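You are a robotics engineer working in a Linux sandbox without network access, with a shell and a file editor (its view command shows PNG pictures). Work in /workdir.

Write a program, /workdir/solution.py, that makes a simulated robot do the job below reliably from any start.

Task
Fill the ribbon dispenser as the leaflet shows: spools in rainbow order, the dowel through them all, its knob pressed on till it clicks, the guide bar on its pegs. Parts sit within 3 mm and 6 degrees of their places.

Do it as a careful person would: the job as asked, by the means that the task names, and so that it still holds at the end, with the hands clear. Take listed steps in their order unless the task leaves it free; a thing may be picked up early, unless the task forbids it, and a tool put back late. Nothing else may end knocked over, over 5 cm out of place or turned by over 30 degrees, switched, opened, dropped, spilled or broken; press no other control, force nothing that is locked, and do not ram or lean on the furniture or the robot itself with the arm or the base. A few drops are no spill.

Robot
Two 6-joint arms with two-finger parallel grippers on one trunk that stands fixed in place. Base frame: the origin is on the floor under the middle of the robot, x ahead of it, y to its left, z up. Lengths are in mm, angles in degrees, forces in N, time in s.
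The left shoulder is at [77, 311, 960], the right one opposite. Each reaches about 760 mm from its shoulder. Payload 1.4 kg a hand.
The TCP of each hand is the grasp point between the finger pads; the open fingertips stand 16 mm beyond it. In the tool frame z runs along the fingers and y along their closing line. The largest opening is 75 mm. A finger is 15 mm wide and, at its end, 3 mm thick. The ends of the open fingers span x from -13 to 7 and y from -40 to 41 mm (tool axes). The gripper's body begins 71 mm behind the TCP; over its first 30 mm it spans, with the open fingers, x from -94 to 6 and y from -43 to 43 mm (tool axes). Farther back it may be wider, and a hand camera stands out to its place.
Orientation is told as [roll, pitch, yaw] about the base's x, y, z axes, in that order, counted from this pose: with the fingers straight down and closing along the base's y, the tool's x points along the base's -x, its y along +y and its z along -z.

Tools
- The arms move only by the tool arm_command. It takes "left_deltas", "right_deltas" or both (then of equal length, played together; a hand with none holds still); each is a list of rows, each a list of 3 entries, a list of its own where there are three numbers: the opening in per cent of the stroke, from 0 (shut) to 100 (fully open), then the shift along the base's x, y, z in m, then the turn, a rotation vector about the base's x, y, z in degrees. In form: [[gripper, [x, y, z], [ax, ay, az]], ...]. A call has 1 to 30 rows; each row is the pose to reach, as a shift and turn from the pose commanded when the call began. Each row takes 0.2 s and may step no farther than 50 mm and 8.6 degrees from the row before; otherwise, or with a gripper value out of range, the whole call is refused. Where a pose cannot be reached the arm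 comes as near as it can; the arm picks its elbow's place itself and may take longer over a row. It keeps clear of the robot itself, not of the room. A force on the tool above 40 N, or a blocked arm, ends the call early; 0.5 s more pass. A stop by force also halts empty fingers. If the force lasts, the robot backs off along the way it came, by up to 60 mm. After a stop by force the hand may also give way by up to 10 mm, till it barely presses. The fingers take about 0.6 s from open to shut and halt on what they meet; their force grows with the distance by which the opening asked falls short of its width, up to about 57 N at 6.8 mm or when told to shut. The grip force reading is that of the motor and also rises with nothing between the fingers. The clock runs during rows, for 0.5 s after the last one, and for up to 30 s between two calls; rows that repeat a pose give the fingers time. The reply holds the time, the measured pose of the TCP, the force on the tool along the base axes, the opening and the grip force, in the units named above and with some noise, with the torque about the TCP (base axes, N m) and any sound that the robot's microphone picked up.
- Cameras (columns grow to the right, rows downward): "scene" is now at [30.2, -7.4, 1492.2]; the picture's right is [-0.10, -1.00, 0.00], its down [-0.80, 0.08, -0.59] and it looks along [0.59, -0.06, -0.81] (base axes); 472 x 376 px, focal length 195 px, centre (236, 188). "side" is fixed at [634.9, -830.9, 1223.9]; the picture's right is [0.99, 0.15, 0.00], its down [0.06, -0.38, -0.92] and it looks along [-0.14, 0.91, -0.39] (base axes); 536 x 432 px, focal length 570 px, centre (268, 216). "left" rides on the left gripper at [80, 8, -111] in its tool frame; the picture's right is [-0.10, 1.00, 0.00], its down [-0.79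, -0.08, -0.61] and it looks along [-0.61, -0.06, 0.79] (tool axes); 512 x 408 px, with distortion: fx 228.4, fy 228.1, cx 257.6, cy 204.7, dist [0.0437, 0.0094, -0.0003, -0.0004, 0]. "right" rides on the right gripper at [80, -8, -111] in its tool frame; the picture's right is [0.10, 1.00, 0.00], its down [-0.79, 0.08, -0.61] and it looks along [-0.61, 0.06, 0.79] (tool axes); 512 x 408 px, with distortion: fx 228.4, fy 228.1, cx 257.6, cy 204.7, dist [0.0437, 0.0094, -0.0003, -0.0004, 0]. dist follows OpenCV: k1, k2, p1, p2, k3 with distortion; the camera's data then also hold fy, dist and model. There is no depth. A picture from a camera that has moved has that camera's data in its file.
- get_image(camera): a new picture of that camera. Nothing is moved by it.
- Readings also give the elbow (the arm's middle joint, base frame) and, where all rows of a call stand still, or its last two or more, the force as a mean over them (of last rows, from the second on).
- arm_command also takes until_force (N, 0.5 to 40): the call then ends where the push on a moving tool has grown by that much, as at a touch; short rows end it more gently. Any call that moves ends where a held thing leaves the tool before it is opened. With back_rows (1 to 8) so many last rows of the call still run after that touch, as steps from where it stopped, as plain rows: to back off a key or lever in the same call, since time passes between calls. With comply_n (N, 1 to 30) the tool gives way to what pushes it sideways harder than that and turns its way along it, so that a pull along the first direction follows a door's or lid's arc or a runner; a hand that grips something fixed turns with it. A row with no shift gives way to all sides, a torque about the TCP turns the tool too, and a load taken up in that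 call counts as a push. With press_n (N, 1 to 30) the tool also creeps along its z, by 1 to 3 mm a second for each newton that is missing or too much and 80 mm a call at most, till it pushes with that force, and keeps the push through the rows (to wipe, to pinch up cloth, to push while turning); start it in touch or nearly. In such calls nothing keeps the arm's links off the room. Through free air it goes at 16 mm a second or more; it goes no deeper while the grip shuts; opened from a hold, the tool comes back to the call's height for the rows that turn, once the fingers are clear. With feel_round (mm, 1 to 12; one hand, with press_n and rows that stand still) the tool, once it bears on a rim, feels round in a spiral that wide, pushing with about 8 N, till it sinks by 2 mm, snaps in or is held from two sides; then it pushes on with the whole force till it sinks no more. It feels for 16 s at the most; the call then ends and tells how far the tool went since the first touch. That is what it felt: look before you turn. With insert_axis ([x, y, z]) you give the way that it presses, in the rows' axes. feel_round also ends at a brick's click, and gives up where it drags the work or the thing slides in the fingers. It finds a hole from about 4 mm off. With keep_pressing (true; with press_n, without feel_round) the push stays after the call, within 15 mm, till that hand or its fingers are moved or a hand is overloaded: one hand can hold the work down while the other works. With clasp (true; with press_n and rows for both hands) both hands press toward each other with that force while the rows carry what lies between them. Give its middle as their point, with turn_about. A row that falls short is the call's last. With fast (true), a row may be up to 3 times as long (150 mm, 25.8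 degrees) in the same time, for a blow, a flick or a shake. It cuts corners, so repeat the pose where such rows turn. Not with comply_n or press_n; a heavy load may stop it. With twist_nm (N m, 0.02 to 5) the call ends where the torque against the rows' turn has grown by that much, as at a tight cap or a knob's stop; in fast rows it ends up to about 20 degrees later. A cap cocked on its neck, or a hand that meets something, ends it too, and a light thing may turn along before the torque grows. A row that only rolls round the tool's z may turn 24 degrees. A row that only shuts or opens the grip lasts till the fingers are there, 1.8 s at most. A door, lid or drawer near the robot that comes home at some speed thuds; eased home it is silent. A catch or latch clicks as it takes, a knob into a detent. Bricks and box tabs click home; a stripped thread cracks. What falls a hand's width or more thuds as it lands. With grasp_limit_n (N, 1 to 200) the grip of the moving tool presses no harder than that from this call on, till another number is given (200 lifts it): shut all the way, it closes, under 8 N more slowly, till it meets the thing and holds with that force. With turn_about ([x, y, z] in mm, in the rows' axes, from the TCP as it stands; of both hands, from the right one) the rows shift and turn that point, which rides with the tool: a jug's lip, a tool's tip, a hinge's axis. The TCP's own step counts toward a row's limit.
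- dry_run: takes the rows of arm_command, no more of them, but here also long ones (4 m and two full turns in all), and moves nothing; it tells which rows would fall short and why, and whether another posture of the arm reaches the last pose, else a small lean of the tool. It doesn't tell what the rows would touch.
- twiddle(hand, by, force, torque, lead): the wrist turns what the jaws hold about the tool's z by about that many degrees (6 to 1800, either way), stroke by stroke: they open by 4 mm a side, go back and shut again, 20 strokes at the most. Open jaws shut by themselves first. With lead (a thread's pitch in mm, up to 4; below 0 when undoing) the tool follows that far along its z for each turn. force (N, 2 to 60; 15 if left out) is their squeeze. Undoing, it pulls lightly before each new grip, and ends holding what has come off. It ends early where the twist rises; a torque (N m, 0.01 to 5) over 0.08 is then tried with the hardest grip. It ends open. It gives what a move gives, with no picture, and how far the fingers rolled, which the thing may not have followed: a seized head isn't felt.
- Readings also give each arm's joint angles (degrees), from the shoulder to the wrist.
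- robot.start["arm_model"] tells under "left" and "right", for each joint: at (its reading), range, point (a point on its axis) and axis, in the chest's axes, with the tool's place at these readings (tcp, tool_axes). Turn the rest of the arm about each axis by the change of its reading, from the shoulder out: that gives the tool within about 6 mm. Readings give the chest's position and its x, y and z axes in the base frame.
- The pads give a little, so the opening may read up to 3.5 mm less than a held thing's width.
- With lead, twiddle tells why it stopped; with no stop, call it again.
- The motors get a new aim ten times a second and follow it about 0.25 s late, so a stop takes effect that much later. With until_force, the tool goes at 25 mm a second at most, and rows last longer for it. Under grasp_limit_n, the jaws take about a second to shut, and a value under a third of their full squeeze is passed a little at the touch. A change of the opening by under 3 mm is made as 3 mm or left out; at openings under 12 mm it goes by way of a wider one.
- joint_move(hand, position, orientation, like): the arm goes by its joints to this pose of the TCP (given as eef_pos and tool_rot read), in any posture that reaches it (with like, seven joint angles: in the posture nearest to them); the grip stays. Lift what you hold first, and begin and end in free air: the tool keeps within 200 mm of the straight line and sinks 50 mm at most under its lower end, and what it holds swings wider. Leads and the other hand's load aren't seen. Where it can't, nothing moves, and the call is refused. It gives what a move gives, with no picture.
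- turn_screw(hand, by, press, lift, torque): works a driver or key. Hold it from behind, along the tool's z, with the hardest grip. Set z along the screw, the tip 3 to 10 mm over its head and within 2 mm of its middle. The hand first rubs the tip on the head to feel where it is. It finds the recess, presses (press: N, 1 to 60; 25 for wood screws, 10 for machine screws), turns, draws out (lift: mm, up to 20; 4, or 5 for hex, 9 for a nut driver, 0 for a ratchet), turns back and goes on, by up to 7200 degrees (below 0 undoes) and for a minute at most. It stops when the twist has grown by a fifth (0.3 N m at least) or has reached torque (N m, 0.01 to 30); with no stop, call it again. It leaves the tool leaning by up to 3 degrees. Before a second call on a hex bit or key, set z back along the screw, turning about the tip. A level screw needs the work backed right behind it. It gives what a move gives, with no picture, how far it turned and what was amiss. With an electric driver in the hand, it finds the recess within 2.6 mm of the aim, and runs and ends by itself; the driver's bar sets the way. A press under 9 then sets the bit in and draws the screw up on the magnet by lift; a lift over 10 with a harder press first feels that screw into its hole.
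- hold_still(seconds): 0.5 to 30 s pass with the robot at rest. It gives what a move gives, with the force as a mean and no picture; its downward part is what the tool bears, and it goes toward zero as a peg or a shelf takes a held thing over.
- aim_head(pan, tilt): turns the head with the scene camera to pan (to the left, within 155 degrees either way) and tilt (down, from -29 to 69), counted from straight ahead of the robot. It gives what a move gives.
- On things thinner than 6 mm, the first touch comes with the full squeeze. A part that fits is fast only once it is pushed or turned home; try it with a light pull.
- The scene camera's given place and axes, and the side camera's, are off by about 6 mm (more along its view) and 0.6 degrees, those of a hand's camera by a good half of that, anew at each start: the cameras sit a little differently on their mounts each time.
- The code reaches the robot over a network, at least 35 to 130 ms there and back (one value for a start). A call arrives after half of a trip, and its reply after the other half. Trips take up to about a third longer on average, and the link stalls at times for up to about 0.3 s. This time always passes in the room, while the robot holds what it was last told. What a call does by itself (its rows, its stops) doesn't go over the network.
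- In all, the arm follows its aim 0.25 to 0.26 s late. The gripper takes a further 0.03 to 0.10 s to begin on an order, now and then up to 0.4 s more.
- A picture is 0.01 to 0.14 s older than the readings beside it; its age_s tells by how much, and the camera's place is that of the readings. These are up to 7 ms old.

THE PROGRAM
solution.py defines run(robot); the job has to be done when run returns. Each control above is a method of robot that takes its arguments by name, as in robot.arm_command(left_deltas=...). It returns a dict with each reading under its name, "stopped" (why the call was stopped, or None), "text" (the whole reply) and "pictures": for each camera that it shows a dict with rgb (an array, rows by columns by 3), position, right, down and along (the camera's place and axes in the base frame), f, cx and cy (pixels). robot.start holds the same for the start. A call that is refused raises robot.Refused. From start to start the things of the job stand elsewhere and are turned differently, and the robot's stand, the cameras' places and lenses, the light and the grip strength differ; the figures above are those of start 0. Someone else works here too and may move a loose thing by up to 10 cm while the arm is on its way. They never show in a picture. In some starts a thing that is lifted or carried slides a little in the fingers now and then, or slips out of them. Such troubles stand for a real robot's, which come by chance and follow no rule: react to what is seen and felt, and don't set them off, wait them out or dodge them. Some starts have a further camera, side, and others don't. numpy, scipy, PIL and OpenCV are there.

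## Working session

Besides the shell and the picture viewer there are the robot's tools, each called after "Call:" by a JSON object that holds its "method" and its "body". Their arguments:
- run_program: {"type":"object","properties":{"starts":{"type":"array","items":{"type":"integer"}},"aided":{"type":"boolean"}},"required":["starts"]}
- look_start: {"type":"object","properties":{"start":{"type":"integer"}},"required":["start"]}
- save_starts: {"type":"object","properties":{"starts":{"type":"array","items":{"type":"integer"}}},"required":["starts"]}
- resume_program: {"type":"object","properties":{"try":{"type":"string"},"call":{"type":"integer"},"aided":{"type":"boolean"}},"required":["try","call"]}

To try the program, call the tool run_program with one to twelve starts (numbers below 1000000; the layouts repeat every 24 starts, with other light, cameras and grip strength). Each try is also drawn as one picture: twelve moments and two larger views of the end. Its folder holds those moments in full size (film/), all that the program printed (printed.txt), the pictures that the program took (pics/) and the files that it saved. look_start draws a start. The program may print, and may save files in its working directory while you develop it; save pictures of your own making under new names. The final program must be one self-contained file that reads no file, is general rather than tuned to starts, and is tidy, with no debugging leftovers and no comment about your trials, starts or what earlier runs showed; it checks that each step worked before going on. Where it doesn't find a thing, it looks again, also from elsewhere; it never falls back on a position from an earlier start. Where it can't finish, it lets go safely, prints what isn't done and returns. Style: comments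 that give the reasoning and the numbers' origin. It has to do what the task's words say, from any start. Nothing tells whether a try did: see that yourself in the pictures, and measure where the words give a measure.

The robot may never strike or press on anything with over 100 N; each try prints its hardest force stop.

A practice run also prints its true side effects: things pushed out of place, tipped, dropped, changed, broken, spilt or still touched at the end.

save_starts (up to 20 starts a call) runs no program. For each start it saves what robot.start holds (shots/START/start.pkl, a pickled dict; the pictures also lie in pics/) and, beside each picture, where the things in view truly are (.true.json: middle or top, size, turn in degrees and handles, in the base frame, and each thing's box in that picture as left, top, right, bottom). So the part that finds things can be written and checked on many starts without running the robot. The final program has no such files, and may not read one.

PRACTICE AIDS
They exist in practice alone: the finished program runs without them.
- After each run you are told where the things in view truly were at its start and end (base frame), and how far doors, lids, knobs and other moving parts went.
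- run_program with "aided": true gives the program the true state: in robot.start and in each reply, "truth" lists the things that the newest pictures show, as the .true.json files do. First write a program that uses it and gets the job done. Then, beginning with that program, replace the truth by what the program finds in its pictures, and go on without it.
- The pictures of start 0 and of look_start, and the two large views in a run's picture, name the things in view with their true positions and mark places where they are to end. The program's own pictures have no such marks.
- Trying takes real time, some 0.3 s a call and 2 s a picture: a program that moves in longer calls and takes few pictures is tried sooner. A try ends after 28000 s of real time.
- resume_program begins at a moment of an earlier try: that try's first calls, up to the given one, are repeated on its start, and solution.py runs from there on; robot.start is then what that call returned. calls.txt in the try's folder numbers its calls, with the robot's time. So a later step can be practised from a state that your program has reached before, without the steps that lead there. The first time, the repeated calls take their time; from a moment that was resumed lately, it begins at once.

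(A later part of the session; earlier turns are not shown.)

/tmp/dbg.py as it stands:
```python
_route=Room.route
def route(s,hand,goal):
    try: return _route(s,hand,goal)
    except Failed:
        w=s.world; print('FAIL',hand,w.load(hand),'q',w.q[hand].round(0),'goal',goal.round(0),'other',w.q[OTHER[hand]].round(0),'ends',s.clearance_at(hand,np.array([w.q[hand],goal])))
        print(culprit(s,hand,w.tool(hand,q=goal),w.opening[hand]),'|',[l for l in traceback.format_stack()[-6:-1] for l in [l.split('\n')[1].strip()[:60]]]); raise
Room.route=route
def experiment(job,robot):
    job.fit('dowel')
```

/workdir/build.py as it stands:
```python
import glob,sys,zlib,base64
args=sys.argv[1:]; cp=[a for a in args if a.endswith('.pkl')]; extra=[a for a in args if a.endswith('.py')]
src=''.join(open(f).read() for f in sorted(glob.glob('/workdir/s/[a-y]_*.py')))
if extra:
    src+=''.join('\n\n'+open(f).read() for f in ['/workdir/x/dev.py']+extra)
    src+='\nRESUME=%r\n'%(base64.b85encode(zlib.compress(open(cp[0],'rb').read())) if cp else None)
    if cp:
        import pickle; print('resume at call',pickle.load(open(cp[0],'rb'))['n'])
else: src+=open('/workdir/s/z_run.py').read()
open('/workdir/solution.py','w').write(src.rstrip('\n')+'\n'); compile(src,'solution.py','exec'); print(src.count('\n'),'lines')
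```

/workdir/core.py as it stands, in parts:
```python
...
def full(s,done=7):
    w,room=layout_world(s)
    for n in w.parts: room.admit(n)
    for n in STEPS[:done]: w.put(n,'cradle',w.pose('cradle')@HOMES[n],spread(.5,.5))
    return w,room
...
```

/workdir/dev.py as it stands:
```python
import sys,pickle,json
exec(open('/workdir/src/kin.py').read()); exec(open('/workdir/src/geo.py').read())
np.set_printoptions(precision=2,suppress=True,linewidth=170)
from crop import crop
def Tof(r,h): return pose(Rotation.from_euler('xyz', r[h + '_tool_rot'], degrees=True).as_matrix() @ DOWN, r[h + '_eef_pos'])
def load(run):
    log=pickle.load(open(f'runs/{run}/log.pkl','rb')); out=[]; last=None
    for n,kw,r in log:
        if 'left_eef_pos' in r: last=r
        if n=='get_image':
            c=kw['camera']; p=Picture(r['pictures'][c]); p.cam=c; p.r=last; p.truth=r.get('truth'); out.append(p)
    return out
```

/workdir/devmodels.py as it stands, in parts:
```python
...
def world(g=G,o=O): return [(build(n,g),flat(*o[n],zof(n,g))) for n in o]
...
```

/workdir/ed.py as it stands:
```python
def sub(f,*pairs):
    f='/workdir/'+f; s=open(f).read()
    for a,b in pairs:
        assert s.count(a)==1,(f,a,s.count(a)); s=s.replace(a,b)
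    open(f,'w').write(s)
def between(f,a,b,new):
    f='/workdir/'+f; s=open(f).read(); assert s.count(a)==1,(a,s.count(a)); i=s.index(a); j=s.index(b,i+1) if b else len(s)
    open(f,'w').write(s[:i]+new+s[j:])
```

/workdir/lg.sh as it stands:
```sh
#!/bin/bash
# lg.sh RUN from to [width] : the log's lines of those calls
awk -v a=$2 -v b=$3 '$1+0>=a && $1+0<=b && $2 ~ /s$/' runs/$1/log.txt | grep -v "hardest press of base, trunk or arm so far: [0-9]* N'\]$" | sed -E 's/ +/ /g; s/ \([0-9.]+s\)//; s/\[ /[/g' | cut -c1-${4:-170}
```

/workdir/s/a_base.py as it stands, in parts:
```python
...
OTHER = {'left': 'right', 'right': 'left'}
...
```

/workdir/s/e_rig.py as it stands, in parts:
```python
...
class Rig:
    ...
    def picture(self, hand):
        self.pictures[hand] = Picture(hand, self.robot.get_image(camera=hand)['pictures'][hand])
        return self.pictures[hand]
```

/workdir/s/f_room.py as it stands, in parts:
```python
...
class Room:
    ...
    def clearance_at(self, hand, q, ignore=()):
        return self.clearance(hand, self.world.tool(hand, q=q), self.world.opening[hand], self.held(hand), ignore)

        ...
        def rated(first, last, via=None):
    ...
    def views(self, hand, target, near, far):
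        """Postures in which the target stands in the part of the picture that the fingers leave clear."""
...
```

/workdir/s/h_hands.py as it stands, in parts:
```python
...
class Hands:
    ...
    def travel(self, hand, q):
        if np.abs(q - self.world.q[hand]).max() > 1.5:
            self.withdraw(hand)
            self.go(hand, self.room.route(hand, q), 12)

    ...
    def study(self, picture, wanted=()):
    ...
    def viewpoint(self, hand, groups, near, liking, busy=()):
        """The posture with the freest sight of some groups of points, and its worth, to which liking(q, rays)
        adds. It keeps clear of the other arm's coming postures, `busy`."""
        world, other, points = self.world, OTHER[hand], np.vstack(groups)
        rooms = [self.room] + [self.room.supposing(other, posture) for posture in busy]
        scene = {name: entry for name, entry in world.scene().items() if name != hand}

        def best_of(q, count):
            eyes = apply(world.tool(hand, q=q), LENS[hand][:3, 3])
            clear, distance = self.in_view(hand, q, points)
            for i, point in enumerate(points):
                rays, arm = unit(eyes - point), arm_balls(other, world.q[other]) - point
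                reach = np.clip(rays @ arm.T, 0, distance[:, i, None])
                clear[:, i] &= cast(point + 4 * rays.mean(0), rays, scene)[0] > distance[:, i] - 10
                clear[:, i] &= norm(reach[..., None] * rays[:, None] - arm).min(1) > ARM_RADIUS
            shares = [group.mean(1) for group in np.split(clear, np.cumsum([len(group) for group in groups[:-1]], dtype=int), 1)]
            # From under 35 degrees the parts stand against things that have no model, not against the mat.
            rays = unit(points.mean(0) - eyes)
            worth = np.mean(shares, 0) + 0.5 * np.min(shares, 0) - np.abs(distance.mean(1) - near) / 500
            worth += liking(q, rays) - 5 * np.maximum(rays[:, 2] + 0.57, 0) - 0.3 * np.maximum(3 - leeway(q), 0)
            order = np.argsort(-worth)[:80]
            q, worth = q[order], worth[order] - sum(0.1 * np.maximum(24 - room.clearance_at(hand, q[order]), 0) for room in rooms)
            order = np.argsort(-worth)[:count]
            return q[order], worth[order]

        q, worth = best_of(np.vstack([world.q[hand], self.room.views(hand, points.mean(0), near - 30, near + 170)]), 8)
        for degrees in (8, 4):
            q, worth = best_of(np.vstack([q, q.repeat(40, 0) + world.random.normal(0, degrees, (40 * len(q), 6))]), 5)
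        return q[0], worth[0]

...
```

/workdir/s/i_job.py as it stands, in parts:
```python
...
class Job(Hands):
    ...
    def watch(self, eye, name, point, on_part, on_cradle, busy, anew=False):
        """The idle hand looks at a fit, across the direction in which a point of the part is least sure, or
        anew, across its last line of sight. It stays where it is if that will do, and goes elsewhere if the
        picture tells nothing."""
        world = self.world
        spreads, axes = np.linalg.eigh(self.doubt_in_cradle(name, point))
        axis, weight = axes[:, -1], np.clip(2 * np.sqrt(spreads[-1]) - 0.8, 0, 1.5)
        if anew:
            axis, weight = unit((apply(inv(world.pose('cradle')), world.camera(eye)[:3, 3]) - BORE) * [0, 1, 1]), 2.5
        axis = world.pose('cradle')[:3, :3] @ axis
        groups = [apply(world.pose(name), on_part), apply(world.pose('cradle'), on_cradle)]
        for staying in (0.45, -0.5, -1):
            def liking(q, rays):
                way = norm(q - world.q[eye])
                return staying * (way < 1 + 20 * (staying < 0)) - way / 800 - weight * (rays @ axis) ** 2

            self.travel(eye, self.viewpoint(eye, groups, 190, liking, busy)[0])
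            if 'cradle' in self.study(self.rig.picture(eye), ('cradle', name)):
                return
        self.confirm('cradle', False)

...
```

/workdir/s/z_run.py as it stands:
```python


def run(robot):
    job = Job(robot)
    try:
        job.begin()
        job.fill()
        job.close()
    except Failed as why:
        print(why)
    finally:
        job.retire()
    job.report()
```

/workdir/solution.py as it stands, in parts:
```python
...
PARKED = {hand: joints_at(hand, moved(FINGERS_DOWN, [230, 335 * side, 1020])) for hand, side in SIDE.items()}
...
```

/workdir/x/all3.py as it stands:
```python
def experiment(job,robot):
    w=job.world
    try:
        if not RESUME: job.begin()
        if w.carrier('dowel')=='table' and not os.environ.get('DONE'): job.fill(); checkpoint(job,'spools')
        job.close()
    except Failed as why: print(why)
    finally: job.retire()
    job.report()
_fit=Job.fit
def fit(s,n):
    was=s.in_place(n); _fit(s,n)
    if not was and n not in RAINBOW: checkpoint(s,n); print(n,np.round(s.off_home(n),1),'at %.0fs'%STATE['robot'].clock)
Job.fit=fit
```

```bash
cd /workdir; export OMP_NUM_THREADS=1; sed -i '/^def experiment/,$d' /tmp/dbg.py; cat x/all3.py >> /tmp/dbg.py; python3 fake.py 22 /tmp/dbg.py;  grep -a -B10 FAIL /tmp/fake22.txt | cut -c1-150; head -c 600 /tmp/fake22.txt
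```

```text
--- layout 22
FAIL right None q [ 77.  36. 116. -22. 151. -91.] goal [ 49.   7. 151. -42. 108. 101.] other [ 41.  59.  63.  46.  99. -54.] ends [13.94 25.15]
cradle 40 red 40 orange 40 | ['self.watch_dowel(hand, seat, max(to - 60, 0))', "self.watch(OTHER[hand], 'dowel', DOWEL_TIP * X * (out > TIP_", '', 'self.travel(eye, self.viewpoint(eye, groups, 190, liking, bu', 'self.go(hand, self.room.route(hand, q), 12)']
dowel: the right hand has no free way
FAIL right None q [ -9. -11. 106.  86.  90.  -9.] goal [ 68.  66.  75.  34. 151. -95.] other [ 40.  58.  65.  45.  99. -55.] ends [30.    9.63]
table 12 bar 26 left 33 | ['self.watch_dowel(hand, seat, max(to - 60, 0))', "self.watch(OTHER[hand], 'dowel', DOWEL_TIP * X * (out > TIP_", '', 'self.travel(eye, self.viewpoint(eye, groups, 190, liking, bu', 'self.go(hand, self.room.route(hand, q), 12)']
dowel: the right hand has no free way
dowel [1.1 0. ] at 391s
knob [0. 0.] at 474s
bar [2. 0.] at 538s
The dispenser is filled.
sim 550s real 64s calls 244 wall 78
160   339s look l ('cradle',)
161   341s slide l err [-0.  0. -0.] 0.0° F [0. 0. 0.]
161   341s viewpoint r worth -3.43 moves 178 eye [  63.95 -243.35  204.23]
165   356s look r ('cradle', 'dowel')
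165   356s watch dowel out 26.0 org [-0. -0.] tip [-0. -0.] sd [0.93 0.83 0.15] cradle [486. 124.]
166   358s slide l err [-0.  0. -0.] 0.0° F [0. 0. 0.]
166   358s viewpoint r worth -1.87 moves 0 eye [  65.41 -243.35  204.23]
167   360s look r ('cradle', 'dowel') MISS dowel
167   360s watch dowel out 15.0 org [-0. -0.] tip [-0. -0.] sd [0.97 0.77 0.1 ] cradle [486. 124.]
169   372s viewpoint r worth 0.65 moves 204 eye [  43.7  -270.45  166.24]
169   372s PRINT FAIL right None q [ 77.  36. 116. -22. 151. -91.] goal [ 49.   7. 151. -42. 108. 101.] other [ 41.  59.  63.  46.  99. -54.] ends [13
169   372s PRINT cradle 40 red 40 orange 40 | ['self.watch_dowel(hand, seat, max(to - 60, 0))', "self.watch(OTHER[hand], 'dowel', DOWEL_TIP * X * (out
169   372s park right
172   385s park right
172   385s search ['cradle']
172   385s search ['dowel']
173   387s slide l err [-0.  0. -0.] 0.0° F [0. 0. 0.]
173   387s viewpoint r worth -3.72 moves 163 eye [ -32.21 -152.04  134.6 ]
173   387s PRINT FAIL right None q [ -9. -11. 106.  86.  90.  -9.] goal [ 68.  66.  75.  34. 151. -95.] other [ 40.  58.  65.  45.  99. -55.] ends [30
  0     0s look l 
  0     0s look r 
  0     0s search ['cradle']
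  0     0s search ['red']
  0     0s fetch red
  0     0s search ['red']
  0     0s park left
  1     2s close_on right red 54
  1     2s approach right red
  4    12s look r ('red',)
  5    14s slide r err [-0. -0. -0.] 0.0° F [0. 0. 0.]
  6    15s look r ('red',)
  7    17s slide r err [-0. -0. -0.] 0.0° F [0. 0. 0.]
  8    18s set_grip r 0 -> 52.8
  9    20s seat_for red held [-2.  0. 10.] axis [-0.87  0.    0.5 ] seat [-70.  11.  41.]
  9    20s approach right cradle
 11    26s look r ('cradle',)
 11    26s seat_for red h
```

```bash
cd /workdir; export OMP_NUM_THREADS=1; python3 - <<'E'
from ed import *
sub('s/h_hands.py',("""            order = np.argsort(-worth)[:80]
            q, worth = q[order], worth[order] - sum(0.1 * np.maximum(24 - room.clearance_at(hand, q[order]), 0) for room in rooms)
            order = np.argsort(-worth)[:count]
            return q[order], worth[order]
""","""            rated = np.full(len(q), -np.inf)  # clearance is slow to reckon, so only for those that may still win
            for some in np.array_split(np.argsort(-worth), len(q) // 60 + 1):
                if worth[some[0]] > rated.max():
                    rated[some] = worth[some] - sum(0.1 * np.maximum(24 - room.clearance_at(hand, q[some]), 0) for room in rooms)
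            order = np.argsort(-rated)[:count]
            return q[order], rated[order]
"""),("""        q, worth = best_of(np.vstack([world.q[hand], self.room.views(""","""        q, worth = best_of(np.vstack([world.q[hand], PARKED[hand], self.room.views("""))
sub('s/i_job.py',("""            self.travel(eye, self.viewpoint(eye, groups, 190, liking, busy)[0])
            if 'cradle' in self.study(self.rig.picture(eye), ('cradle', name)):
                return
""","""            q, worth = self.viewpoint(eye, groups, 190, liking, busy)
            self.travel(eye, q)
            seen = [self.study(self.rig.picture(hand), ('cradle', name)) for hand in [eye, OTHER[eye]][:1 + (worth < 0.3)]]
            if 'cradle' in set.union(*seen):
                return
"""),("""It stays where it is if that will do, and goes elsewhere if the
        picture tells nothing.\"\"\"""","""It stays where it is if that will do, and goes elsewhere if the
        picture tells nothing. Where it has no good view, the busy hand's own camera helps out.\"\"\""""))
E
cat x/all3.py > /tmp/dbg2.py; (python3 fake.py 18,2,4,6 /tmp/dbg.py > /tmp/fa.txt 2>&1 &); python3 fake.py 22,21,19,9,1 /tmp/dbg.py; cat /tmp/fa.txt;  for n in 22 21 19 9 1 18 2 4 6; do grep -a viewpoint /tmp/fake$n.txt | awk '{printf "%s ", $6}'; echo; done
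```

```text
--- layout 22
dowel [1.1 0. ] at 381s
knob [0. 0.] at 470s
bar [2. 0.] at 531s
The dispenser is filled.
sim 541s real 73s calls 242 wall 78
--- layout 21
dowel [1.1 0. ] at 383s
knob [0. 0.] at 471s
bar [2. 0.] at 535s
The dispenser is filled.
sim 546s real 58s calls 244 wall 75
--- layout 19
dowel [1.1 0. ] at 355s
knob [0. 0.] at 449s
bar [2. 0.] at 518s
The dispenser is filled.
sim 531s real 72s calls 235 wall -68
--- layout 9
dowel [1.1 0. ] at 360s
knob [0. 0.] at 449s
bar [2. 0.] at 503s
The dispenser is filled.
sim 511s real 53s calls 231 wall 95
--- layout 1
dowel [1.1 0. ] at 322s
knob [0. 0.] at 412s
bar [2. 0.] at 472s
The dispenser is filled.
sim 480s real 61s calls 215 wall 85
--- layout 18
dowel [1.1 0. ] at 369s
knob [0. 0.] at 519s
bar [2. 0.] at 614s
The dispenser is filled.
sim 629s real 92s calls 290 wall 88
--- layout 2
dowel [1.1 0. ] at 343s
knob [0. 0.] at 498s
bar [2. 0.] at 597s
The dispenser is filled.
sim 604s real 75s calls 273 wall 50
--- layout 4
dowel [1.1 0. ] at 391s
knob [0. 0.] at 530s
bar [2. 0.] at 630s
The dispenser is filled.
sim 637s real 95s calls 292 wall 57
1.33 1.65 1.37 1.94 0.95 1.48 0.77 0.44 0.96 0.55 0.64 1.10 0.82 1.29 0.64 1.13 
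1.22 1.68 1.33 1.58 1.02 1.52 0.69 0.21 -0.13 1.11 1.75 1.42 1.34 1.33 0.73 1.22 
1.28 1.69 1.35 1.39 0.95 1.50 0.84 1.18 1.32 0.61 1.04 0.81 1.22 0.76 0.96 
1.17 1.70 1.32 1.06 1.44 1.44 0.57 0.81 0.82 0.93 1.20 1.37 1.35 1.32 0.74 1.15 
1.73 0.94 1.79 0.68 1.38 1.61 1.29 1.29 1.39 1.59 1.93 1.61 1.33 1.70 1.28 0.64 1.12 
1.69 0.78 1.76 0.68 0.51 1.20 -0.03 0.44 0.32 0.24 -0.72 -0.27 -0.38 -0.36 -0.72 1.81 0.87 1.24 1.71 0.73 0.66 1.13 
1.70 0.91 1.78 0.94 0.85 1.14 0.50 0.50 0.50 0.66 0.33 1.05 1.38 1.53 1.81 -0.64 1.11 1.79 0.94 0.67 1.16 
1.68 0.85 1.82 0.79 0.75 1.35 0.79 0.78 1.06 1.06 0.72 1.40 1.04 1.11 1.42 1.81 0.72 1.16 1.78 0.87 0.64 1.16 
1.66 0.90 1.75 0.96 0.36 0.72 -0.26 0.08 0.51 0.02 0.23 1.19 1.01 1.33 1.52 1.80 -0.64 1.20 1.69 0.92 0.56 0.72 
```

```bash
cd /workdir; cp -r s old/s_019; python3 build.py x/all3.py
```

```text
2492 lines
```

Call:
{"method": "run_program", "body": {"starts": [25,46,28,43,29,35,40,47,45], "aided": true}}

```text
start 25: the program ran to its end; ended at 662 s after 282 calls; force stops 0; side effects: none; picture: runs/019_start25/film.png
truly, at the start (base frame, mm): dispenser cradle middle [498.0, 187.0, 773.0], turned -86.0 degrees; red satin spool middle [491.0, -77.0, 774.0], turned -157.0 degrees; orange satin spool middle [443.0, 445.0, 774.0], turned 177.0 degrees; yellow satin spool middle [436.0, 337.0, 774.0], turned -3.0 degrees; green satin spool middle [470.0, -27.0, 774.0], turned 23.0 degrees; blue satin spool middle [440.0, 391.0, 774.0], turned 176.0 degrees; purple satin spool middle [512.0, -126.0, 774.0], turned 23.0 degrees; spool dowel middle [675.0, 4.0, 759.0], turned -47.0 degrees; guide bar middle [424.0, 123.0, 750.0], turned -85.0 degrees; end knob middle [597.0, 491.0,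 750.0], turned -51.0 degrees; grooved post middle [542.0, -442.0, 814.0], turned -79.0 degrees; grooved post middle [593.0, -432.0, 814.0], turned -79.0 degrees; spool holder middle [440.0, 391.0, 749.0], turned -93.0 degrees; grooved post middle [644.0, -422.0, 814.0], turned -79.0 degrees; post stand middle [619.0, -427.0, 751.0], turned 11.0 degrees; crown frame middle [603.0, -567.0, 749.0], turned -74.0 degrees
truly, at the end (base frame, mm): dispenser cradle middle [496.0, 193.0, 773.0], turned -72.0 degrees; red satin spool middle [484.0, 263.0, 777.0], turned -162.0 degrees; orange satin spool middle [493.0, 237.0, 777.0], turned 18.0 degrees; yellow satin spool middle [502.0, 210.0, 777.0], turned 18.0 degrees; green satin spool middle [510.0, 183.0, 777.0], turned -162.0 degrees; blue satin spool middle [519.0, 155.0, 777.0], turned -162.0 degrees; purple satin spool middle [527.0, 130.0, 777.0], turned -162.0 degrees; spool dowel middle [508.0, 192.0, 776.0], turned 18.0 degrees; guide bar middle [462.0, 182.0, 758.0], turned -72.0 degrees; end knob middle [474.0, 294.0, 776.0], turned 18.0 degrees; spool holder middle [452.0, 383.0, 749.0], turned -96.0 degrees; grooved post middle [542.0, -442.0, 814.0], turned -79.0 degrees; grooved post middle [593.0, -432.0, 814.0], turned -79.0 degrees
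dowel: the right hand was stopped (row 4 (row 4: the arm would meet the other arm; short by 11.0 mm and 0.0 degrees))
dowel: the right hand was stopped (row 22 (row 22: joint 4 at its end (1 is at the shoulder); short by 5.0 mm and 0.0 degrees))
dowel [1.2 0. ] at 480s
knob [0. 0.] at 586s
bar [0.6 1. ] at 650s
The dispenser is filled.
real 1433s, 96 looks, 282 calls

start 46: the program ran to its end; ended at 683 s after 282 calls; force stops 0; side effects: none; picture: runs/019_start46/film.png
truly, at the start (base frame, mm): dispenser cradle middle [486.0, 124.0, 773.0], turned -94.0 degrees; red satin spool middle [528.0, -164.0, 774.0], turned -173.0 degrees; orange satin spool middle [375.0, 438.0, 774.0], turned -179.0 degrees; yellow satin spool middle [377.0, 330.0, 774.0], turned 1.0 degrees; green satin spool middle [522.0, -110.0, 774.0], turned 6.0 degrees; blue satin spool middle [376.0, 384.0, 774.0], turned -179.0 degrees; purple satin spool middle [534.0, -217.0, 774.0], turned 6.0 degrees; spool dowel middle [652.0, -29.0, 759.0], turned -25.0 degrees; guide bar middle [395.0, 136.0, 750.0], turned -81.0 degrees; end knob middle [578.0, 453.0, 750.0], turned 139.0 degrees; grooved post middle [507.0, -477.0, 814.0], turned -79.0 degrees; grooved post middle [558.0, -467.0, 814.0], turned -79.0 degrees; spool holder middle [376.0, 384.0, 749.0], turned -89.0 degrees; grooved post middle [609.0, -457.0, 814.0], turned -79.0 degrees; post stand middle [583.0, -462.0, 751.0], turned 11.0 degrees; crown frame middle [568.0, -603.0, 749.0], turned -74.0 degrees
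truly, at the end (base frame, mm): dispenser cradle middle [485.0, 137.0, 773.0], turned -82.0 degrees; red satin spool middle [487.0, 208.0, 777.0], turned 8.0 degrees; orange satin spool middle [491.0, 181.0, 777.0], turned 8.0 degrees; yellow satin spool middle [494.0, 153.0, 777.0], turned 8.0 degrees; green satin spool middle [497.0, 124.0, 777.0], turned -172.0 degrees; blue satin spool middle [502.0, 97.0, 777.0], turned 8.0 degrees; purple satin spool middle [506.0, 69.0, 777.0], turned 8.0 degrees; spool dowel middle [497.0, 134.0, 776.0], turned 8.0 degrees; guide bar middle [450.0, 132.0, 758.0], turned -82.0 degrees; end knob middle [482.0, 240.0, 776.0], turned -172.0 degrees; spool holder middle [374.0, 384.0, 749.0], turned -89.0 degrees; grooved post middle [507.0, -477.0, 814.0], turned -79.0 degrees; grooved post middle [558.0, -467.0, 814.0], turned -79.0 degrees; spool holder middle [524.0, -164.0, 749.0], turned -83.0 degrees; grooved post middle [609.0, -457.0, 814.0], turned -79.0 degrees
dowel [0.8 0. ] at 489s
knob [0. 0.] at 601s
bar [0.8 0.2] at 672s
The dispenser is filled.
real 1550s, 93 looks, 282 calls

start 28: the program ran to its end; ended at 775 s after 330 calls; force stops 0; side effects: none; picture: runs/019_start28/film.png
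truly, at the start (base frame, mm): dispenser cradle middle [431.0, 370.0, 773.0], turned -44.0 degrees; red satin spool middle [665.0, 210.0, 774.0], turned -111.0 degrees; orange satin spool middle [125.0, 501.0, 774.0], turned -98.0 degrees; yellow satin spool middle [232.0, 485.0, 774.0], turned 82.0 degrees; green satin spool middle [615.0, 229.0, 774.0], turned 69.0 degrees; blue satin spool middle [178.0, 493.0, 774.0], turned -98.0 degrees; purple satin spool middle [715.0, 191.0, 774.0], turned 69.0 degrees; spool dowel middle [685.0, 366.0, 759.0], turned 0.0 degrees; guide bar middle [389.0, 304.0, 750.0], turned -36.0 degrees; end knob middle [327.0, 601.0, 750.0], turned -140.0 degrees; spool holder middle [178.0, 493.0, 749.0], turned -8.0 degrees
truly, at the end (base frame, mm): dispenser cradle middle [427.0, 372.0, 773.0], turned -45.0 degrees; red satin spool middle [385.0, 429.0, 777.0], turned -135.0 degrees; orange satin spool middle [405.0, 410.0, 777.0], turned -135.0 degrees; yellow satin spool middle [425.0, 389.0, 777.0], turned -135.0 degrees; green satin spool middle [444.0, 370.0, 777.0], turned -135.0 degrees; blue satin spool middle [465.0, 350.0, 777.0], turned -135.0 degrees; purple satin spool middle [484.0, 331.0, 777.0], turned 45.0 degrees; spool dowel middle [439.0, 376.0, 776.0], turned 45.0 degrees; guide bar middle [403.0, 347.0, 758.0], turned -45.0 degrees; end knob middle [363.0, 452.0, 776.0], turned -135.0 degrees; spool holder middle [178.0, 490.0, 749.0], turned -8.0 degrees
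dowel [0.9 0. ] at 510s
knob [0. 0.] at 674s
bar [0.6 2. ] at 767s
The dispenser is filled.
real 1656s, 115 looks, 330 calls

start 43: the program ran to its end; ended at 766 s after 304 calls; force stops 0; side effects: none; picture: runs/019_start43/film.png
truly, at the start (base frame, mm): dispenser cradle middle [530.0, 143.0, 773.0], turned -89.0 degrees; red satin spool middle [521.0, -109.0, 774.0], turned -143.0 degrees; orange satin spool middle [408.0, 441.0, 774.0], turned 173.0 degrees; yellow satin spool middle [395.0, 334.0, 774.0], turned -7.0 degrees; green satin spool middle [489.0, -66.0, 774.0], turned 37.0 degrees; blue satin spool middle [401.0, 388.0, 774.0], turned 173.0 degrees; purple satin spool middle [554.0, -152.0, 774.0], turned 37.0 degrees; spool dowel middle [686.0, -9.0, 759.0], turned -36.0 degrees; guide bar middle [430.0, 150.0, 750.0], turned -89.0 degrees; end knob middle [351.0, 275.0, 750.0], turned 176.0 degrees; spool holder middle [401.0, 388.0, 749.0], turned -97.0 degrees; grooved post middle [542.0, -442.0, 814.0], turned -79.0 degrees; grooved post middle [593.0, -432.0, 814.0], turned -79.0 degrees; grooved post middle [644.0, -422.0, 814.0], turned -79.0 degrees; post stand middle [619.0, -427.0, 751.0], turned 11.0 degrees; crown frame middle [603.0, -567.0, 749.0], turned -74.0 degrees
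truly, at the end (base frame, mm): dispenser cradle middle [538.0, 164.0, 773.0], turned -89.0 degrees; red satin spool middle [547.0, 235.0, 777.0], turned 1.0 degrees; orange satin spool middle [548.0, 206.0, 777.0], turned 1.0 degrees; yellow satin spool middle [549.0, 178.0, 777.0], turned 1.0 degrees; green satin spool middle [550.0, 149.0, 777.0], turned 1.0 degrees; blue satin spool middle [550.0, 122.0, 777.0], turned 1.0 degrees; purple satin spool middle [551.0, 95.0, 777.0], turned 1.0 degrees; spool dowel middle [549.0, 160.0, 776.0], turned 1.0 degrees; guide bar middle [503.0, 163.0, 758.0], turned 91.0 degrees; end knob middle [546.0, 267.0, 776.0], turned 1.0 degrees; spool holder middle [403.0, 388.0, 749.0], turned -97.0 degrees; grooved post middle [542.0, -442.0, 814.0], turned -79.0 degrees; grooved post middle [593.0, -432.0, 814.0], turned -79.0 degrees
the parts: the right hand was stopped (row 5 (row 5: the arm would meet the other arm; short by 36.0 mm and 7.0 degrees))
the parts: the left hand was stopped (row 1 (row 1: the arm would meet the other arm; short by 11.0 mm and 0.0 degrees))
dowel: the dowel is stuck 35 mm short
dowel [0.5 0. ] at 586s
knob [0. 0.] at 683s
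bar [0.5 1.3] at 749s
The dispenser is filled.
real 1656s, 102 looks, 304 calls

start 29: the program ran to its end; ended at 605 s after 254 calls; force stops 0; side effects: none; picture: runs/019_start29/film.png
truly, at the start (base frame, mm): dispenser cradle middle [520.0, 144.0, 773.0], turned -63.0 degrees; red satin spool middle [515.0, -164.0, 774.0], turned -143.0 degrees; orange satin spool middle [425.0, 395.0, 774.0], turned -178.0 degrees; yellow satin spool middle [429.0, 287.0, 774.0], turned 2.0 degrees; green satin spool middle [483.0, -121.0, 774.0], turned 37.0 degrees; blue satin spool middle [427.0, 341.0, 774.0], turned -178.0 degrees; purple satin spool middle [548.0, -207.0, 774.0], turned 37.0 degrees; spool dowel middle [660.0, -67.0, 759.0], turned -41.0 degrees; guide bar middle [426.0, 100.0, 750.0], turned -58.0 degrees; end knob middle [542.0, 295.0, 750.0], turned -139.0 degrees; spool holder middle [427.0, 341.0, 749.0], turned -88.0 degrees; grooved post middle [542.0, -513.0, 814.0], turned -79.0 degrees; grooved post middle [593.0, -503.0, 814.0], turned -79.0 degrees; grooved post middle [644.0, -493.0, 814.0], turned -79.0 degrees; post stand middle [619.0, -498.0, 751.0], turned 11.0 degrees; spool holder middle [515.0, -164.0, 749.0], turned -53.0 degrees
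truly, at the end (base frame, mm): dispenser cradle middle [511.0, 155.0, 773.0], turned -65.0 degrees; red satin spool middle [492.0, 223.0, 777.0], turned 25.0 degrees; orange satin spool middle [503.0, 198.0, 777.0], turned 25.0 degrees; yellow satin spool middle [515.0, 172.0, 777.0], turned 25.0 degrees; green satin spool middle [527.0, 147.0, 777.0], turned -155.0 degrees; blue satin spool middle [538.0, 122.0, 777.0], turned 25.0 degrees; purple satin spool middle [551.0, 96.0, 777.0], turned 25.0 degrees; spool dowel middle [523.0, 156.0, 776.0], turned 25.0 degrees; guide bar middle [479.0, 140.0, 758.0], turned -65.0 degrees; end knob middle [477.0, 253.0, 776.0], turned 25.0 degrees; spool holder middle [433.0, 342.0, 749.0], turned -91.0 degrees; grooved post middle [542.0, -513.0, 814.0], turned -79.0 degrees; spool holder middle [515.0, -165.0, 749.0], turned -53.0 degrees
dowel [0.8 0. ] at 416s
knob [0. 0.] at 521s
bar [0.4 0.8] at 596s
The dispenser is filled.
real 1337s, 86 looks, 254 calls

start 35: the program ran to its end; ended at 1430 s after 568 calls; force stops 0; side effects: none; picture: runs/019_start35/film.png
truly, at the start (base frame, mm): dispenser cradle middle [516.0, 156.0, 773.0], turned -88.0 degrees; red satin spool middle [517.0, -117.0, 774.0], turned 158.0 degrees; orange satin spool middle [391.0, 404.0, 774.0], turned -157.0 degrees; yellow satin spool middle [434.0, 305.0, 774.0], turned 23.0 degrees; green satin spool middle [538.0, -67.0, 774.0], turned -22.0 degrees; blue satin spool middle [412.0, 354.0, 774.0], turned -157.0 degrees; purple satin spool middle [497.0, -167.0, 774.0], turned -22.0 degrees; spool dowel middle [724.0, -29.0, 759.0], turned -38.0 degrees; guide bar middle [439.0, 131.0, 750.0],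 turned -84.0 degrees; end knob middle [525.0, 512.0, 750.0], turned 3.0 degrees; grooved post middle [542.0, -442.0, 814.0], turned -79.0 degrees; spool holder middle [412.0, 354.0, 749.0], turned -67.0 degrees; grooved post middle [593.0, -432.0, 814.0], turned -79.0 degrees; grooved post middle [644.0, -422.0, 814.0], turned -79.0 degrees; post stand middle [619.0, -427.0, 751.0], turned 11.0 degrees; crown frame middle [603.0, -567.0, 749.0], turned -74.0 degrees
truly, at the end (base frame, mm): 
green: the green was not seen where it was expected
dowel: the dowel is stuck 33 mm short
dowel: the right hand was stopped (row 13 (row 13: the arm would meet the other arm; short by 25.0 mm and 5.0 degrees))
dowel [1.3 0. ] at 544s
knob: the knob was not seen where it was expected
knob: the knob does not go home
knob: the cradle was not seen where it was expected
knob: the knob did not find the tip
knob: the knob did not find the tip
knob: the knob did not find the tip
knob: the right hand was held up 22 mm short
knob: the right hand was held up 12 mm short
knob: given up
Not done: knob, bar
real 3570s, 217 looks, 568 calls

start 40: the program ran to its end; ended at 805 s after 338 calls; force stops 0; side effects: none; picture: runs/019_start40/film.png
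truly, at the start (base frame, mm): dispenser cradle middle [376.0, 406.0, 773.0], turned -20.0 degrees; red satin spool middle [512.0, 224.0, 774.0], turned -95.0 degrees; orange satin spool middle [48.0, 519.0, 774.0], turned -102.0 degrees; yellow satin spool middle [153.0, 497.0, 774.0], turned 78.0 degrees; green satin spool middle [458.0, 229.0, 774.0], turned 84.0 degrees; blue satin spool middle [101.0, 508.0, 774.0], turned -102.0 degrees; purple satin spool middle [566.0, 219.0, 774.0], turned 84.0 degrees; spool dowel middle [651.0, 386.0, 759.0], turned 19.0 degrees; guide bar middle [298.0, 366.0, 750.0], turned -28.0 degrees; end knob middle [211.0, 550.0, 750.0], turned 97.0 degrees; spool holder middle [101.0, 508.0, 749.0], turned -12.0 degrees; spool holder middle [512.0, 224.0, 749.0], turned -6.0 degrees; ribbon dispenser leaflet middle [528.0, 661.0, 873.0], turned -33.0 degrees
truly, at the end (base frame, mm): dispenser cradle middle [373.0, 409.0, 773.0], turned -21.0 degrees; red satin spool middle [310.0, 444.0, 777.0], turned 69.0 degrees; orange satin spool middle [337.0, 434.0, 777.0], turned 69.0 degrees; yellow satin spool middle [363.0, 425.0, 777.0], turned 69.0 degrees; green satin spool middle [390.0, 414.0, 777.0], turned -111.0 degrees; blue satin spool middle [415.0, 404.0, 777.0], turned -111.0 degrees; purple satin spool middle [441.0, 394.0, 777.0], turned -111.0 degrees; spool dowel middle [381.0, 418.0, 776.0], turned 69.0 degrees; guide bar middle [360.0, 376.0, 758.0], turned -21.0 degrees; end knob middle [280.0, 455.0, 776.0], turned -111.0 degrees; spool holder middle [100.0, 505.0, 749.0], turned -12.0 degrees; spool holder middle [512.0, 224.0, 749.0], turned -5.0 degrees
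dowel [0.6 0. ] at 456s
knob [0. 0.] at 683s
bar [0.4 1.1] at 793s
The dispenser is filled.
real 1703s, 121 looks, 338 calls

start 47: the program ran to its end; ended at 1060 s after 410 calls; force stops 0; side effects: none; picture: runs/019_start47/film.png
truly, at the start (base frame, mm): dispenser cradle middle [389.0, 375.0, 773.0], turned -43.0 degrees; red satin spool middle [585.0, 184.0, 774.0], turned -145.0 degrees; orange satin spool middle [145.0, 527.0, 774.0], turned -125.0 degrees; yellow satin spool middle [233.0, 465.0, 774.0], turned 55.0 degrees; green satin spool middle [554.0, 229.0, 774.0], turned 35.0 degrees; blue satin spool middle [189.0, 496.0, 774.0], turned -125.0 degrees; purple satin spool middle [616.0, 140.0, 774.0], turned 35.0 degrees; spool dowel middle [700.0, 370.0, 759.0], turned -6.0 degrees; guide bar middle [372.0, 292.0, 750.0], turned -49.0 degrees; end knob middle [317.0, 600.0, 750.0], turned -39.0 degrees; spool holder middle [189.0, 496.0, 749.0], turned -35.0 degrees; ribbon dispenser leaflet middle [593.0, 660.0, 873.0], turned -32.0 degrees; spool holder middle [585.0, 184.0, 749.0], turned -55.0 degrees
truly, at the end (base frame, mm): dispenser cradle middle [361.0, 376.0, 773.0], turned -57.0 degrees; red satin spool middle [333.0, 441.0, 777.0], turned -147.0 degrees; orange satin spool middle [348.0, 417.0, 777.0], turned 33.0 degrees; yellow satin spool middle [362.0, 394.0, 777.0], turned 33.0 degrees; green satin spool middle [378.0, 370.0, 777.0], turned -147.0 degrees; blue satin spool middle [394.0, 346.0, 777.0], turned 33.0 degrees; purple satin spool middle [408.0, 322.0, 777.0], turned -147.0 degrees; spool dowel middle [373.0, 377.0, 776.0], turned 33.0 degrees; guide bar middle [332.0, 357.0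, 758.0], turned 122.0 degrees; end knob middle [315.0, 468.0, 776.0], turned 33.0 degrees; spool holder middle [188.0, 494.0, 749.0], turned -35.0 degrees
dowel: the dowel lies otherwise than planned
dowel [1.1 0. ] at 514s
knob [0. 0.] at 689s
bar: the bar did not find its pegs
bar: the left hand has no free way
bar: the bar did not find its pegs
bar [0.4 0.6] at 1038s
The dispenser is filled.
real 2196s, 150 looks, 410 calls

start 45: the program ran to its end; ended at 691 s after 287 calls; force stops 0; side effects: none; picture: runs/019_start45/film.png
truly, at the start (base frame, mm): dispenser cradle middle [537.0, 79.0, 773.0], turned -89.0 degrees; red satin spool middle [535.0, -169.0, 774.0], turned -159.0 degrees; orange satin spool middle [497.0, 387.0, 774.0], turned 157.0 degrees; yellow satin spool middle [456.0, 287.0, 774.0], turned -23.0 degrees; green satin spool middle [515.0, -119.0, 774.0], turned 21.0 degrees; blue satin spool middle [477.0, 337.0, 774.0], turned 157.0 degrees; purple satin spool middle [554.0, -220.0, 774.0], turned 21.0 degrees; spool dowel middle [685.0, -111.0, 759.0], turned -40.0 degrees; guide bar middle [475.0, 46.0, 750.0], turned -83.0 degrees; end knob middle [505.0, 228.0, 750.0], turned -55.0 degrees; grooved post middle [577.0, -548.0, 814.0], turned -79.0 degrees; spool holder middle [477.0, 337.0, 749.0], turned -113.0 degrees; grooved post middle [629.0, -538.0, 814.0], turned -79.0 degrees; grooved post middle [680.0, -528.0, 814.0], turned -79.0 degrees; spool holder middle [535.0, -169.0, 749.0], turned -69.0 degrees; post stand middle [654.0, -533.0, 751.0], turned 11.0 degrees
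truly, at the end (base frame, mm): dispenser cradle middle [536.0, 103.0, 773.0], turned -91.0 degrees; red satin spool middle [549.0, 173.0, 777.0], turned -1.0 degrees; orange satin spool middle [548.0, 146.0, 777.0], turned -1.0 degrees; yellow satin spool middle [548.0, 118.0, 777.0], turned -1.0 degrees; green satin spool middle [547.0, 90.0, 777.0], turned 179.0 degrees; blue satin spool middle [547.0, 62.0, 777.0], turned -1.0 degrees; purple satin spool middle [546.0, 33.0, 777.0], turned -1.0 degrees; spool dowel middle [547.0, 99.0, 776.0], turned -1.0 degrees; guide bar middle [501.0, 104.0, 758.0], turned -91.0 degrees; end knob middle [549.0, 206.0, 776.0], turned -1.0 degrees; spool holder middle [473.0, 338.0, 749.0], turned -113.0 degrees; spool holder middle [534.0, -170.0, 749.0], turned -69.0 degrees
green: the green was not seen where it was expected
dowel: the dowel is stuck 36 mm short
dowel [0.6 0. ] at 518s
knob [0. 0.] at 599s
bar [0.4 1.1] at 679s
The dispenser is filled.
real 1474s, 96 looks, 287 calls
```

```bash
cd /workdir; ./lg.sh 019_start35 150 330 190 | grep -v "viewpoint\|search\|look#\|set_grip\|park\|shake"
```

```text
153 377s watch dowel out 206.9 org [-0.8 3.3] tip [-4.4 8.8] sd [0.47 0.46 0.57] cradle [512.7 154.5] TRUE [207.4 -3.4 5.8]
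154 380s slide r err [-1.1 -0.4 -0.4] 0.3° F [0. -1.7 -0.7]
155 382s slide r err [-0.7 -1.2 0.1] 0.1° F [-0.4 -0.5 0.1]
157 387s watch dowel out 189.4 org [-0.7 0.4] tip [-0.7 0.4] sd [0.84 0.75 0.51] cradle [513. 154.3] TRUE [190.4 -1.8 -0.2]
159 400s work_in r dowel at [177.5 -3.3 0.3] TRUE [177.3 1.8 -0.2]
160 400s watch dowel out 176.6 org [6.9 -0.5] tip [6.9 -0.5] sd [0.89 0.71 0.55] cradle [510.7 153.8] TRUE [177.3 1.8 -0.2]
161 405s slide r err [-0.3 -1.2 0.1] 0.3° F [-0.6 -0.7 0.3]
163 409s watch dowel out 126.3 org [-0.1 0.1] tip [-0.1 0.1] sd [1.08 0.48 0.78] cradle [510.6 154.6] TRUE [127. 1. -0.2]
164 413s slide r err [-0.2 -1.4 -0.7] 0.1° F [-0.6 -0.5 -0.5]
165 413s watch dowel out 76.0 org [0.6 -0.6] tip [0.6 -0.6] sd [1.12 0.68 0.81] cradle [510.2 154.3] TRUE [77. 0. -0.2]
166 418s slide r err [-0.3 -4. 1.4] 1.0° F [-0.8 -2.4 0.6]
168 420s watch dowel out 32.0 org [-0.6 1.4] tip [-0.6 1.4] sd [1.17 0.92 0.88] cradle [510. 156.1] TRUE [32. 0. -0.2]
170 430s work_in r dowel at [29.9 3. -3.3] TRUE [33. 0. -0.2]
171 430s watch dowel out 32.7 org [-0.3 1.1] tip [-0.3 1.1] sd [1.17 0.73 0.85] cradle [510.7 159. ] TRUE [32. 0. -0.2]
173 440s work_in r dowel at [29.8 2.4 -3.9] TRUE [32. -1. -0.2]
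174 440s watch dowel out 32.9 org [0.2 1.3] tip [0.2 1.3] sd [1.16 0.66 0.69] cradle [511.5 162.4] TRUE [32. -1. -1.2]
176 451s work_in r dowel at [29.6 2. -4.2] TRUE [32. 0. -0.2]
177 451s watch dowel out 33.2 org [0. 1.4] tip [0. 1.4] sd [1.16 0.64 0.67] cradle [512.3 166.1] TRUE [32. 0. -0.2]
177 451s let_go right 30.6
180 457s PRINT dowel: the dowel is stuck 33 mm short
180 457s take_head [(array([[1. , 0. , 0. , 0.49],
182 468s close_on left dowel 22
182 468s approach left dowel
186 477s slide l err [-0.5 -1.9 1.6] 0.2° F [-0.3 -0.1 0. ]
188 480s slide l err [0.2 -0. 0.1] 0.2° F [-1.5 1.3 1.1]
191 484s slide l err [-0. -0.1 -0.3] 0.5° F [0.9 -1.5 0. ]
192 488s REPLY ['right hand out of reach, approached as far as the arm can: row 13 (row 13: the arm would meet the other arm; short by 25.0 mm and 5.0 degrees)']
193 490s PRINT dowel: the right hand was stopped (row 13 (row 13: the arm would meet the other arm; short by 25.0 mm and 5.0 degrees))
195 495s slide l err [-1.1 -5.5 -0.2] 0.7° F [0.4 -0.4 0.1]
198 502s watch dowel out 22.5 org [0.4 0.6] tip [0.4 0.6] sd [0.52 0.73 0.55] cradle [512.4 166.4] TRUE [21.8 0.5 -1.2]
200 511s work_in l dowel at [16.8 -0.2 -3.2] TRUE [16.8 -0.6 -0.2]
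201 511s watch dowel out 17.1 org [1.1 0.1] tip [1.1 0.1] sd [0.55 0.65 0.49] cradle [512.2 166.6] TRUE [16.8 -0.6 -0.2]
203 524s work_in l dowel at [3.1 -1.7 -2. ] TRUE [1.8 -0.9 0.8]
204 524s watch dowel out 2.8 org [0.3 -1. ] tip [0.3 -1. ] sd [0.8 0.78 0.78] cradle [511.6 166.3] TRUE [1.8 -0.9 0.8]
205 528s slide l err [-1. -2.3 -1. ] 0.4° F [-0.2 -1.7 0.1]
210 538s watch dowel out 0.3 org [-0.1 -1.9] tip [-0.1 -1.9] sd [0.34 0.21 0.38] cradle [511. 166.2] TRUE [-0.2 -0.9 -0.2]
210 538s let_go left 30.6
213 544s CHECKPOINT dowel
213 544s PRINT dowel [1.3 0. ] at 544s
213 544s fetch knob ['left']
215 552s close_on left knob 22
215 552s approach left knob
217 556s PRINT knob: the knob was not seen where it was expected
217 556s inspect cradle
221 566s fetch knob ['left']
221 566s close_on left knob 22
221 566s approach left knob
224 574s slide l err [-0.5 0.3 -0.9] 0.2° F [-0.1 -0.6 0.7]
226 577s slide l err [0. 0.3 1. ] 0.3° F [-0.7 -0.6 -0.1]
228 580s seat_for knob held [-4.7 -0. 10.5] axis [-0.71 -0. 0.71] seat [-102. 11. 37.]
228 580s approach left cradle
232 589s slide l err [-0.4 0.8 0.5] 0.2° F [-0.4 -0.2 -0.6]
235 596s watch knob out -27.2 org [-0.4 -0.4] tip [-0.4 -0.4] sd [1.6 0.46 1.7 ] cradle [510.9 166. ] TRUE [-22.2 -1.2 -1.2]
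236 596s watch knob out -27.2 org [-0.4 -0.4] tip [-0.4 -0.4] sd [1.6 0.47 1.7 ] cradle [510.9 166. ] TRUE [-22.2 -1.2 -1.2]
237 596s watch knob out -27.2 org [-0.5 -0.4] tip [-0.4 -0.4] sd [1.61 0.47 1.7 ] cradle [510.9 166.1] TRUE [-22.2 -1.2 -1.2]
237 596s take_head ['right'] [] 20.0
237 596s close_on right dowel 22
237 596s approach right dowel
240 609s slide r err [-0.9 0.3 0.3] 0.7° F [-1.9 -1.7 1.3]
242 612s slide r err [0.6 2. 5. ] 1.1° F [0.3 -1.5 0.9]
251 632s slide l err [-1.3 0. -0.7] 0.4° F [-0.3 1.5 -0.2]
253 640s hook l knob at [-13. -0.5 -0.8] TRUE [-11. -1. -2.2]
256 645s knob_out 11.8 knob at [-12.2 1.4 -2.2] TRUE [-11. -1. -3.2]
257 649s slide l err [-0.5 -0.2 -0.5] 0.2° F [-0.7 0. -0.1]
259 657s hook l knob at [-12.4 -0.3 -1.7] TRUE [-11. 0. -2.2]
262 662s knob_out 13.3 knob at [-13.3 -1. -1.8] TRUE [-10.2 -1. -2.2]
263 666s slide l err [0. -1.3 -0.1] 0.3° F [-0.6 -0.7 -0.1]
265 674s hook l knob at [-13.2 1.9 -0.4] TRUE [-10.2 2. -1.2]
268 678s knob_out 14.0 knob at [-14. 1.6 -1.7] TRUE [-10.2 2. -2.2]
269 682s slide l err [0.3 0.1 0. ] 0.2° F [-1.5 -1. -0.3]
271 690s hook l knob at [-13.1 -2.5 -0.8] TRUE [-10.2 -3. -2.2]
274 695s knob_out 14.3 knob at [-13.8 -3.9 -1.6] TRUE [-9.3 -3.9 -2.2]
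275 700s slide l err [-0.3 -0.6 -0.6] 0.2° F [-0.9 -1. 0.3]
277 707s hook l knob at [-12.7 3.7 -1.1] TRUE [-9.5 2.1 -1.2]
280 712s knob_out 16.3 knob at [-13.2 3.5 -2.6] TRUE [-9.6 4.1 -3.2]
281 717s slide l err [-1.3 0.4 -0.3] 0.3° F [-1.4 -0.3 -0.4]
283 724s hook l knob at [-9.2 -7.5 -1.8] TRUE [-6.2 -10.7 -2.2]
286 729s knob_out 7.4 knob at [-5.8 -14. -2.7] TRUE [-1. -15.2 -3.2]
286 729s squeeze left 20.0
287 736s squeeze left 25.0
288 742s squeeze left 30.0
291 748s knob_out 5.6 knob at [-5.6 -15.6 -1.3] TRUE [-1.9 -16.4 -1.2]
292 753s slide l err [0.4 -0.7 -0.3] 0.3° F [-0.7 0. 0.7]
293 753s let_go right 30.8
296 758s PRINT knob: the knob does not go home
298 765s REPLY ['right hand out of reach, approached as far as the arm can: row 2 (row 2: joint 4 at its end (1 is at the shoulder); short by 4.0 mm and 1.0 degrees)']
300 767s seat_for knob held [-4.7 -0. 10.5] axis [-0.71 -0. 0.71] seat [-102. 11. 37.]
300 767s approach left cradle
302 772s PRINT knob: the cradle was not seen where it was expected
302 772s inspect cradle
304 777s seat_for knob held [-4.7 -0. 10.5] axis [-0.71 -0. 0.71] seat [-102. 11. 37.]
304 777s approach left cradle
307 789s slide l err [-0. 0.6 0.5] 0.2° F [-1.3 0.3 0.5]
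310 796s watch knob out -26.7 org [-0.4 -0.3] tip [-0.3 -0.3] sd [2.77 0.6 2.91] cradle [515. 164.] TRUE [-22.7 -1.5 -1.2]
311 796s watch knob out -26.7 org [-0.4 -0.3] tip [-0.4 -0.3] sd [2.77 0.6 2.91] cradle [515. 164.] TRUE [-22.7 -1.5 -1.2]
312 796s watch knob out -26.7 org [-0.4 -0.3] tip [-0.4 -0.3] sd [2.77 0.61 2.91] cradle [515. 164.] TRUE [-22.7 -1.5 -1.2]
312 796s take_head ['right'] [] 20.0
312 796s close_on right dowel 22
312 796s approach right dowel
315 810s slide r err [3.3 -4.2 0.1] 0.5° F [-2.3 -0.6 0.6]
317 814s slide r err [4.5 -0.4 5.4] 0.9° F [0.7 0.9 -0.9]
326 834s slide l err [-0.9 -0.7 -0.6] 0.3° F [2. -0.1 -0.8]
328 842s hook l knob at [-12.6 1.9 -0.3] TRUE [-11.3 3. -1.2]
```

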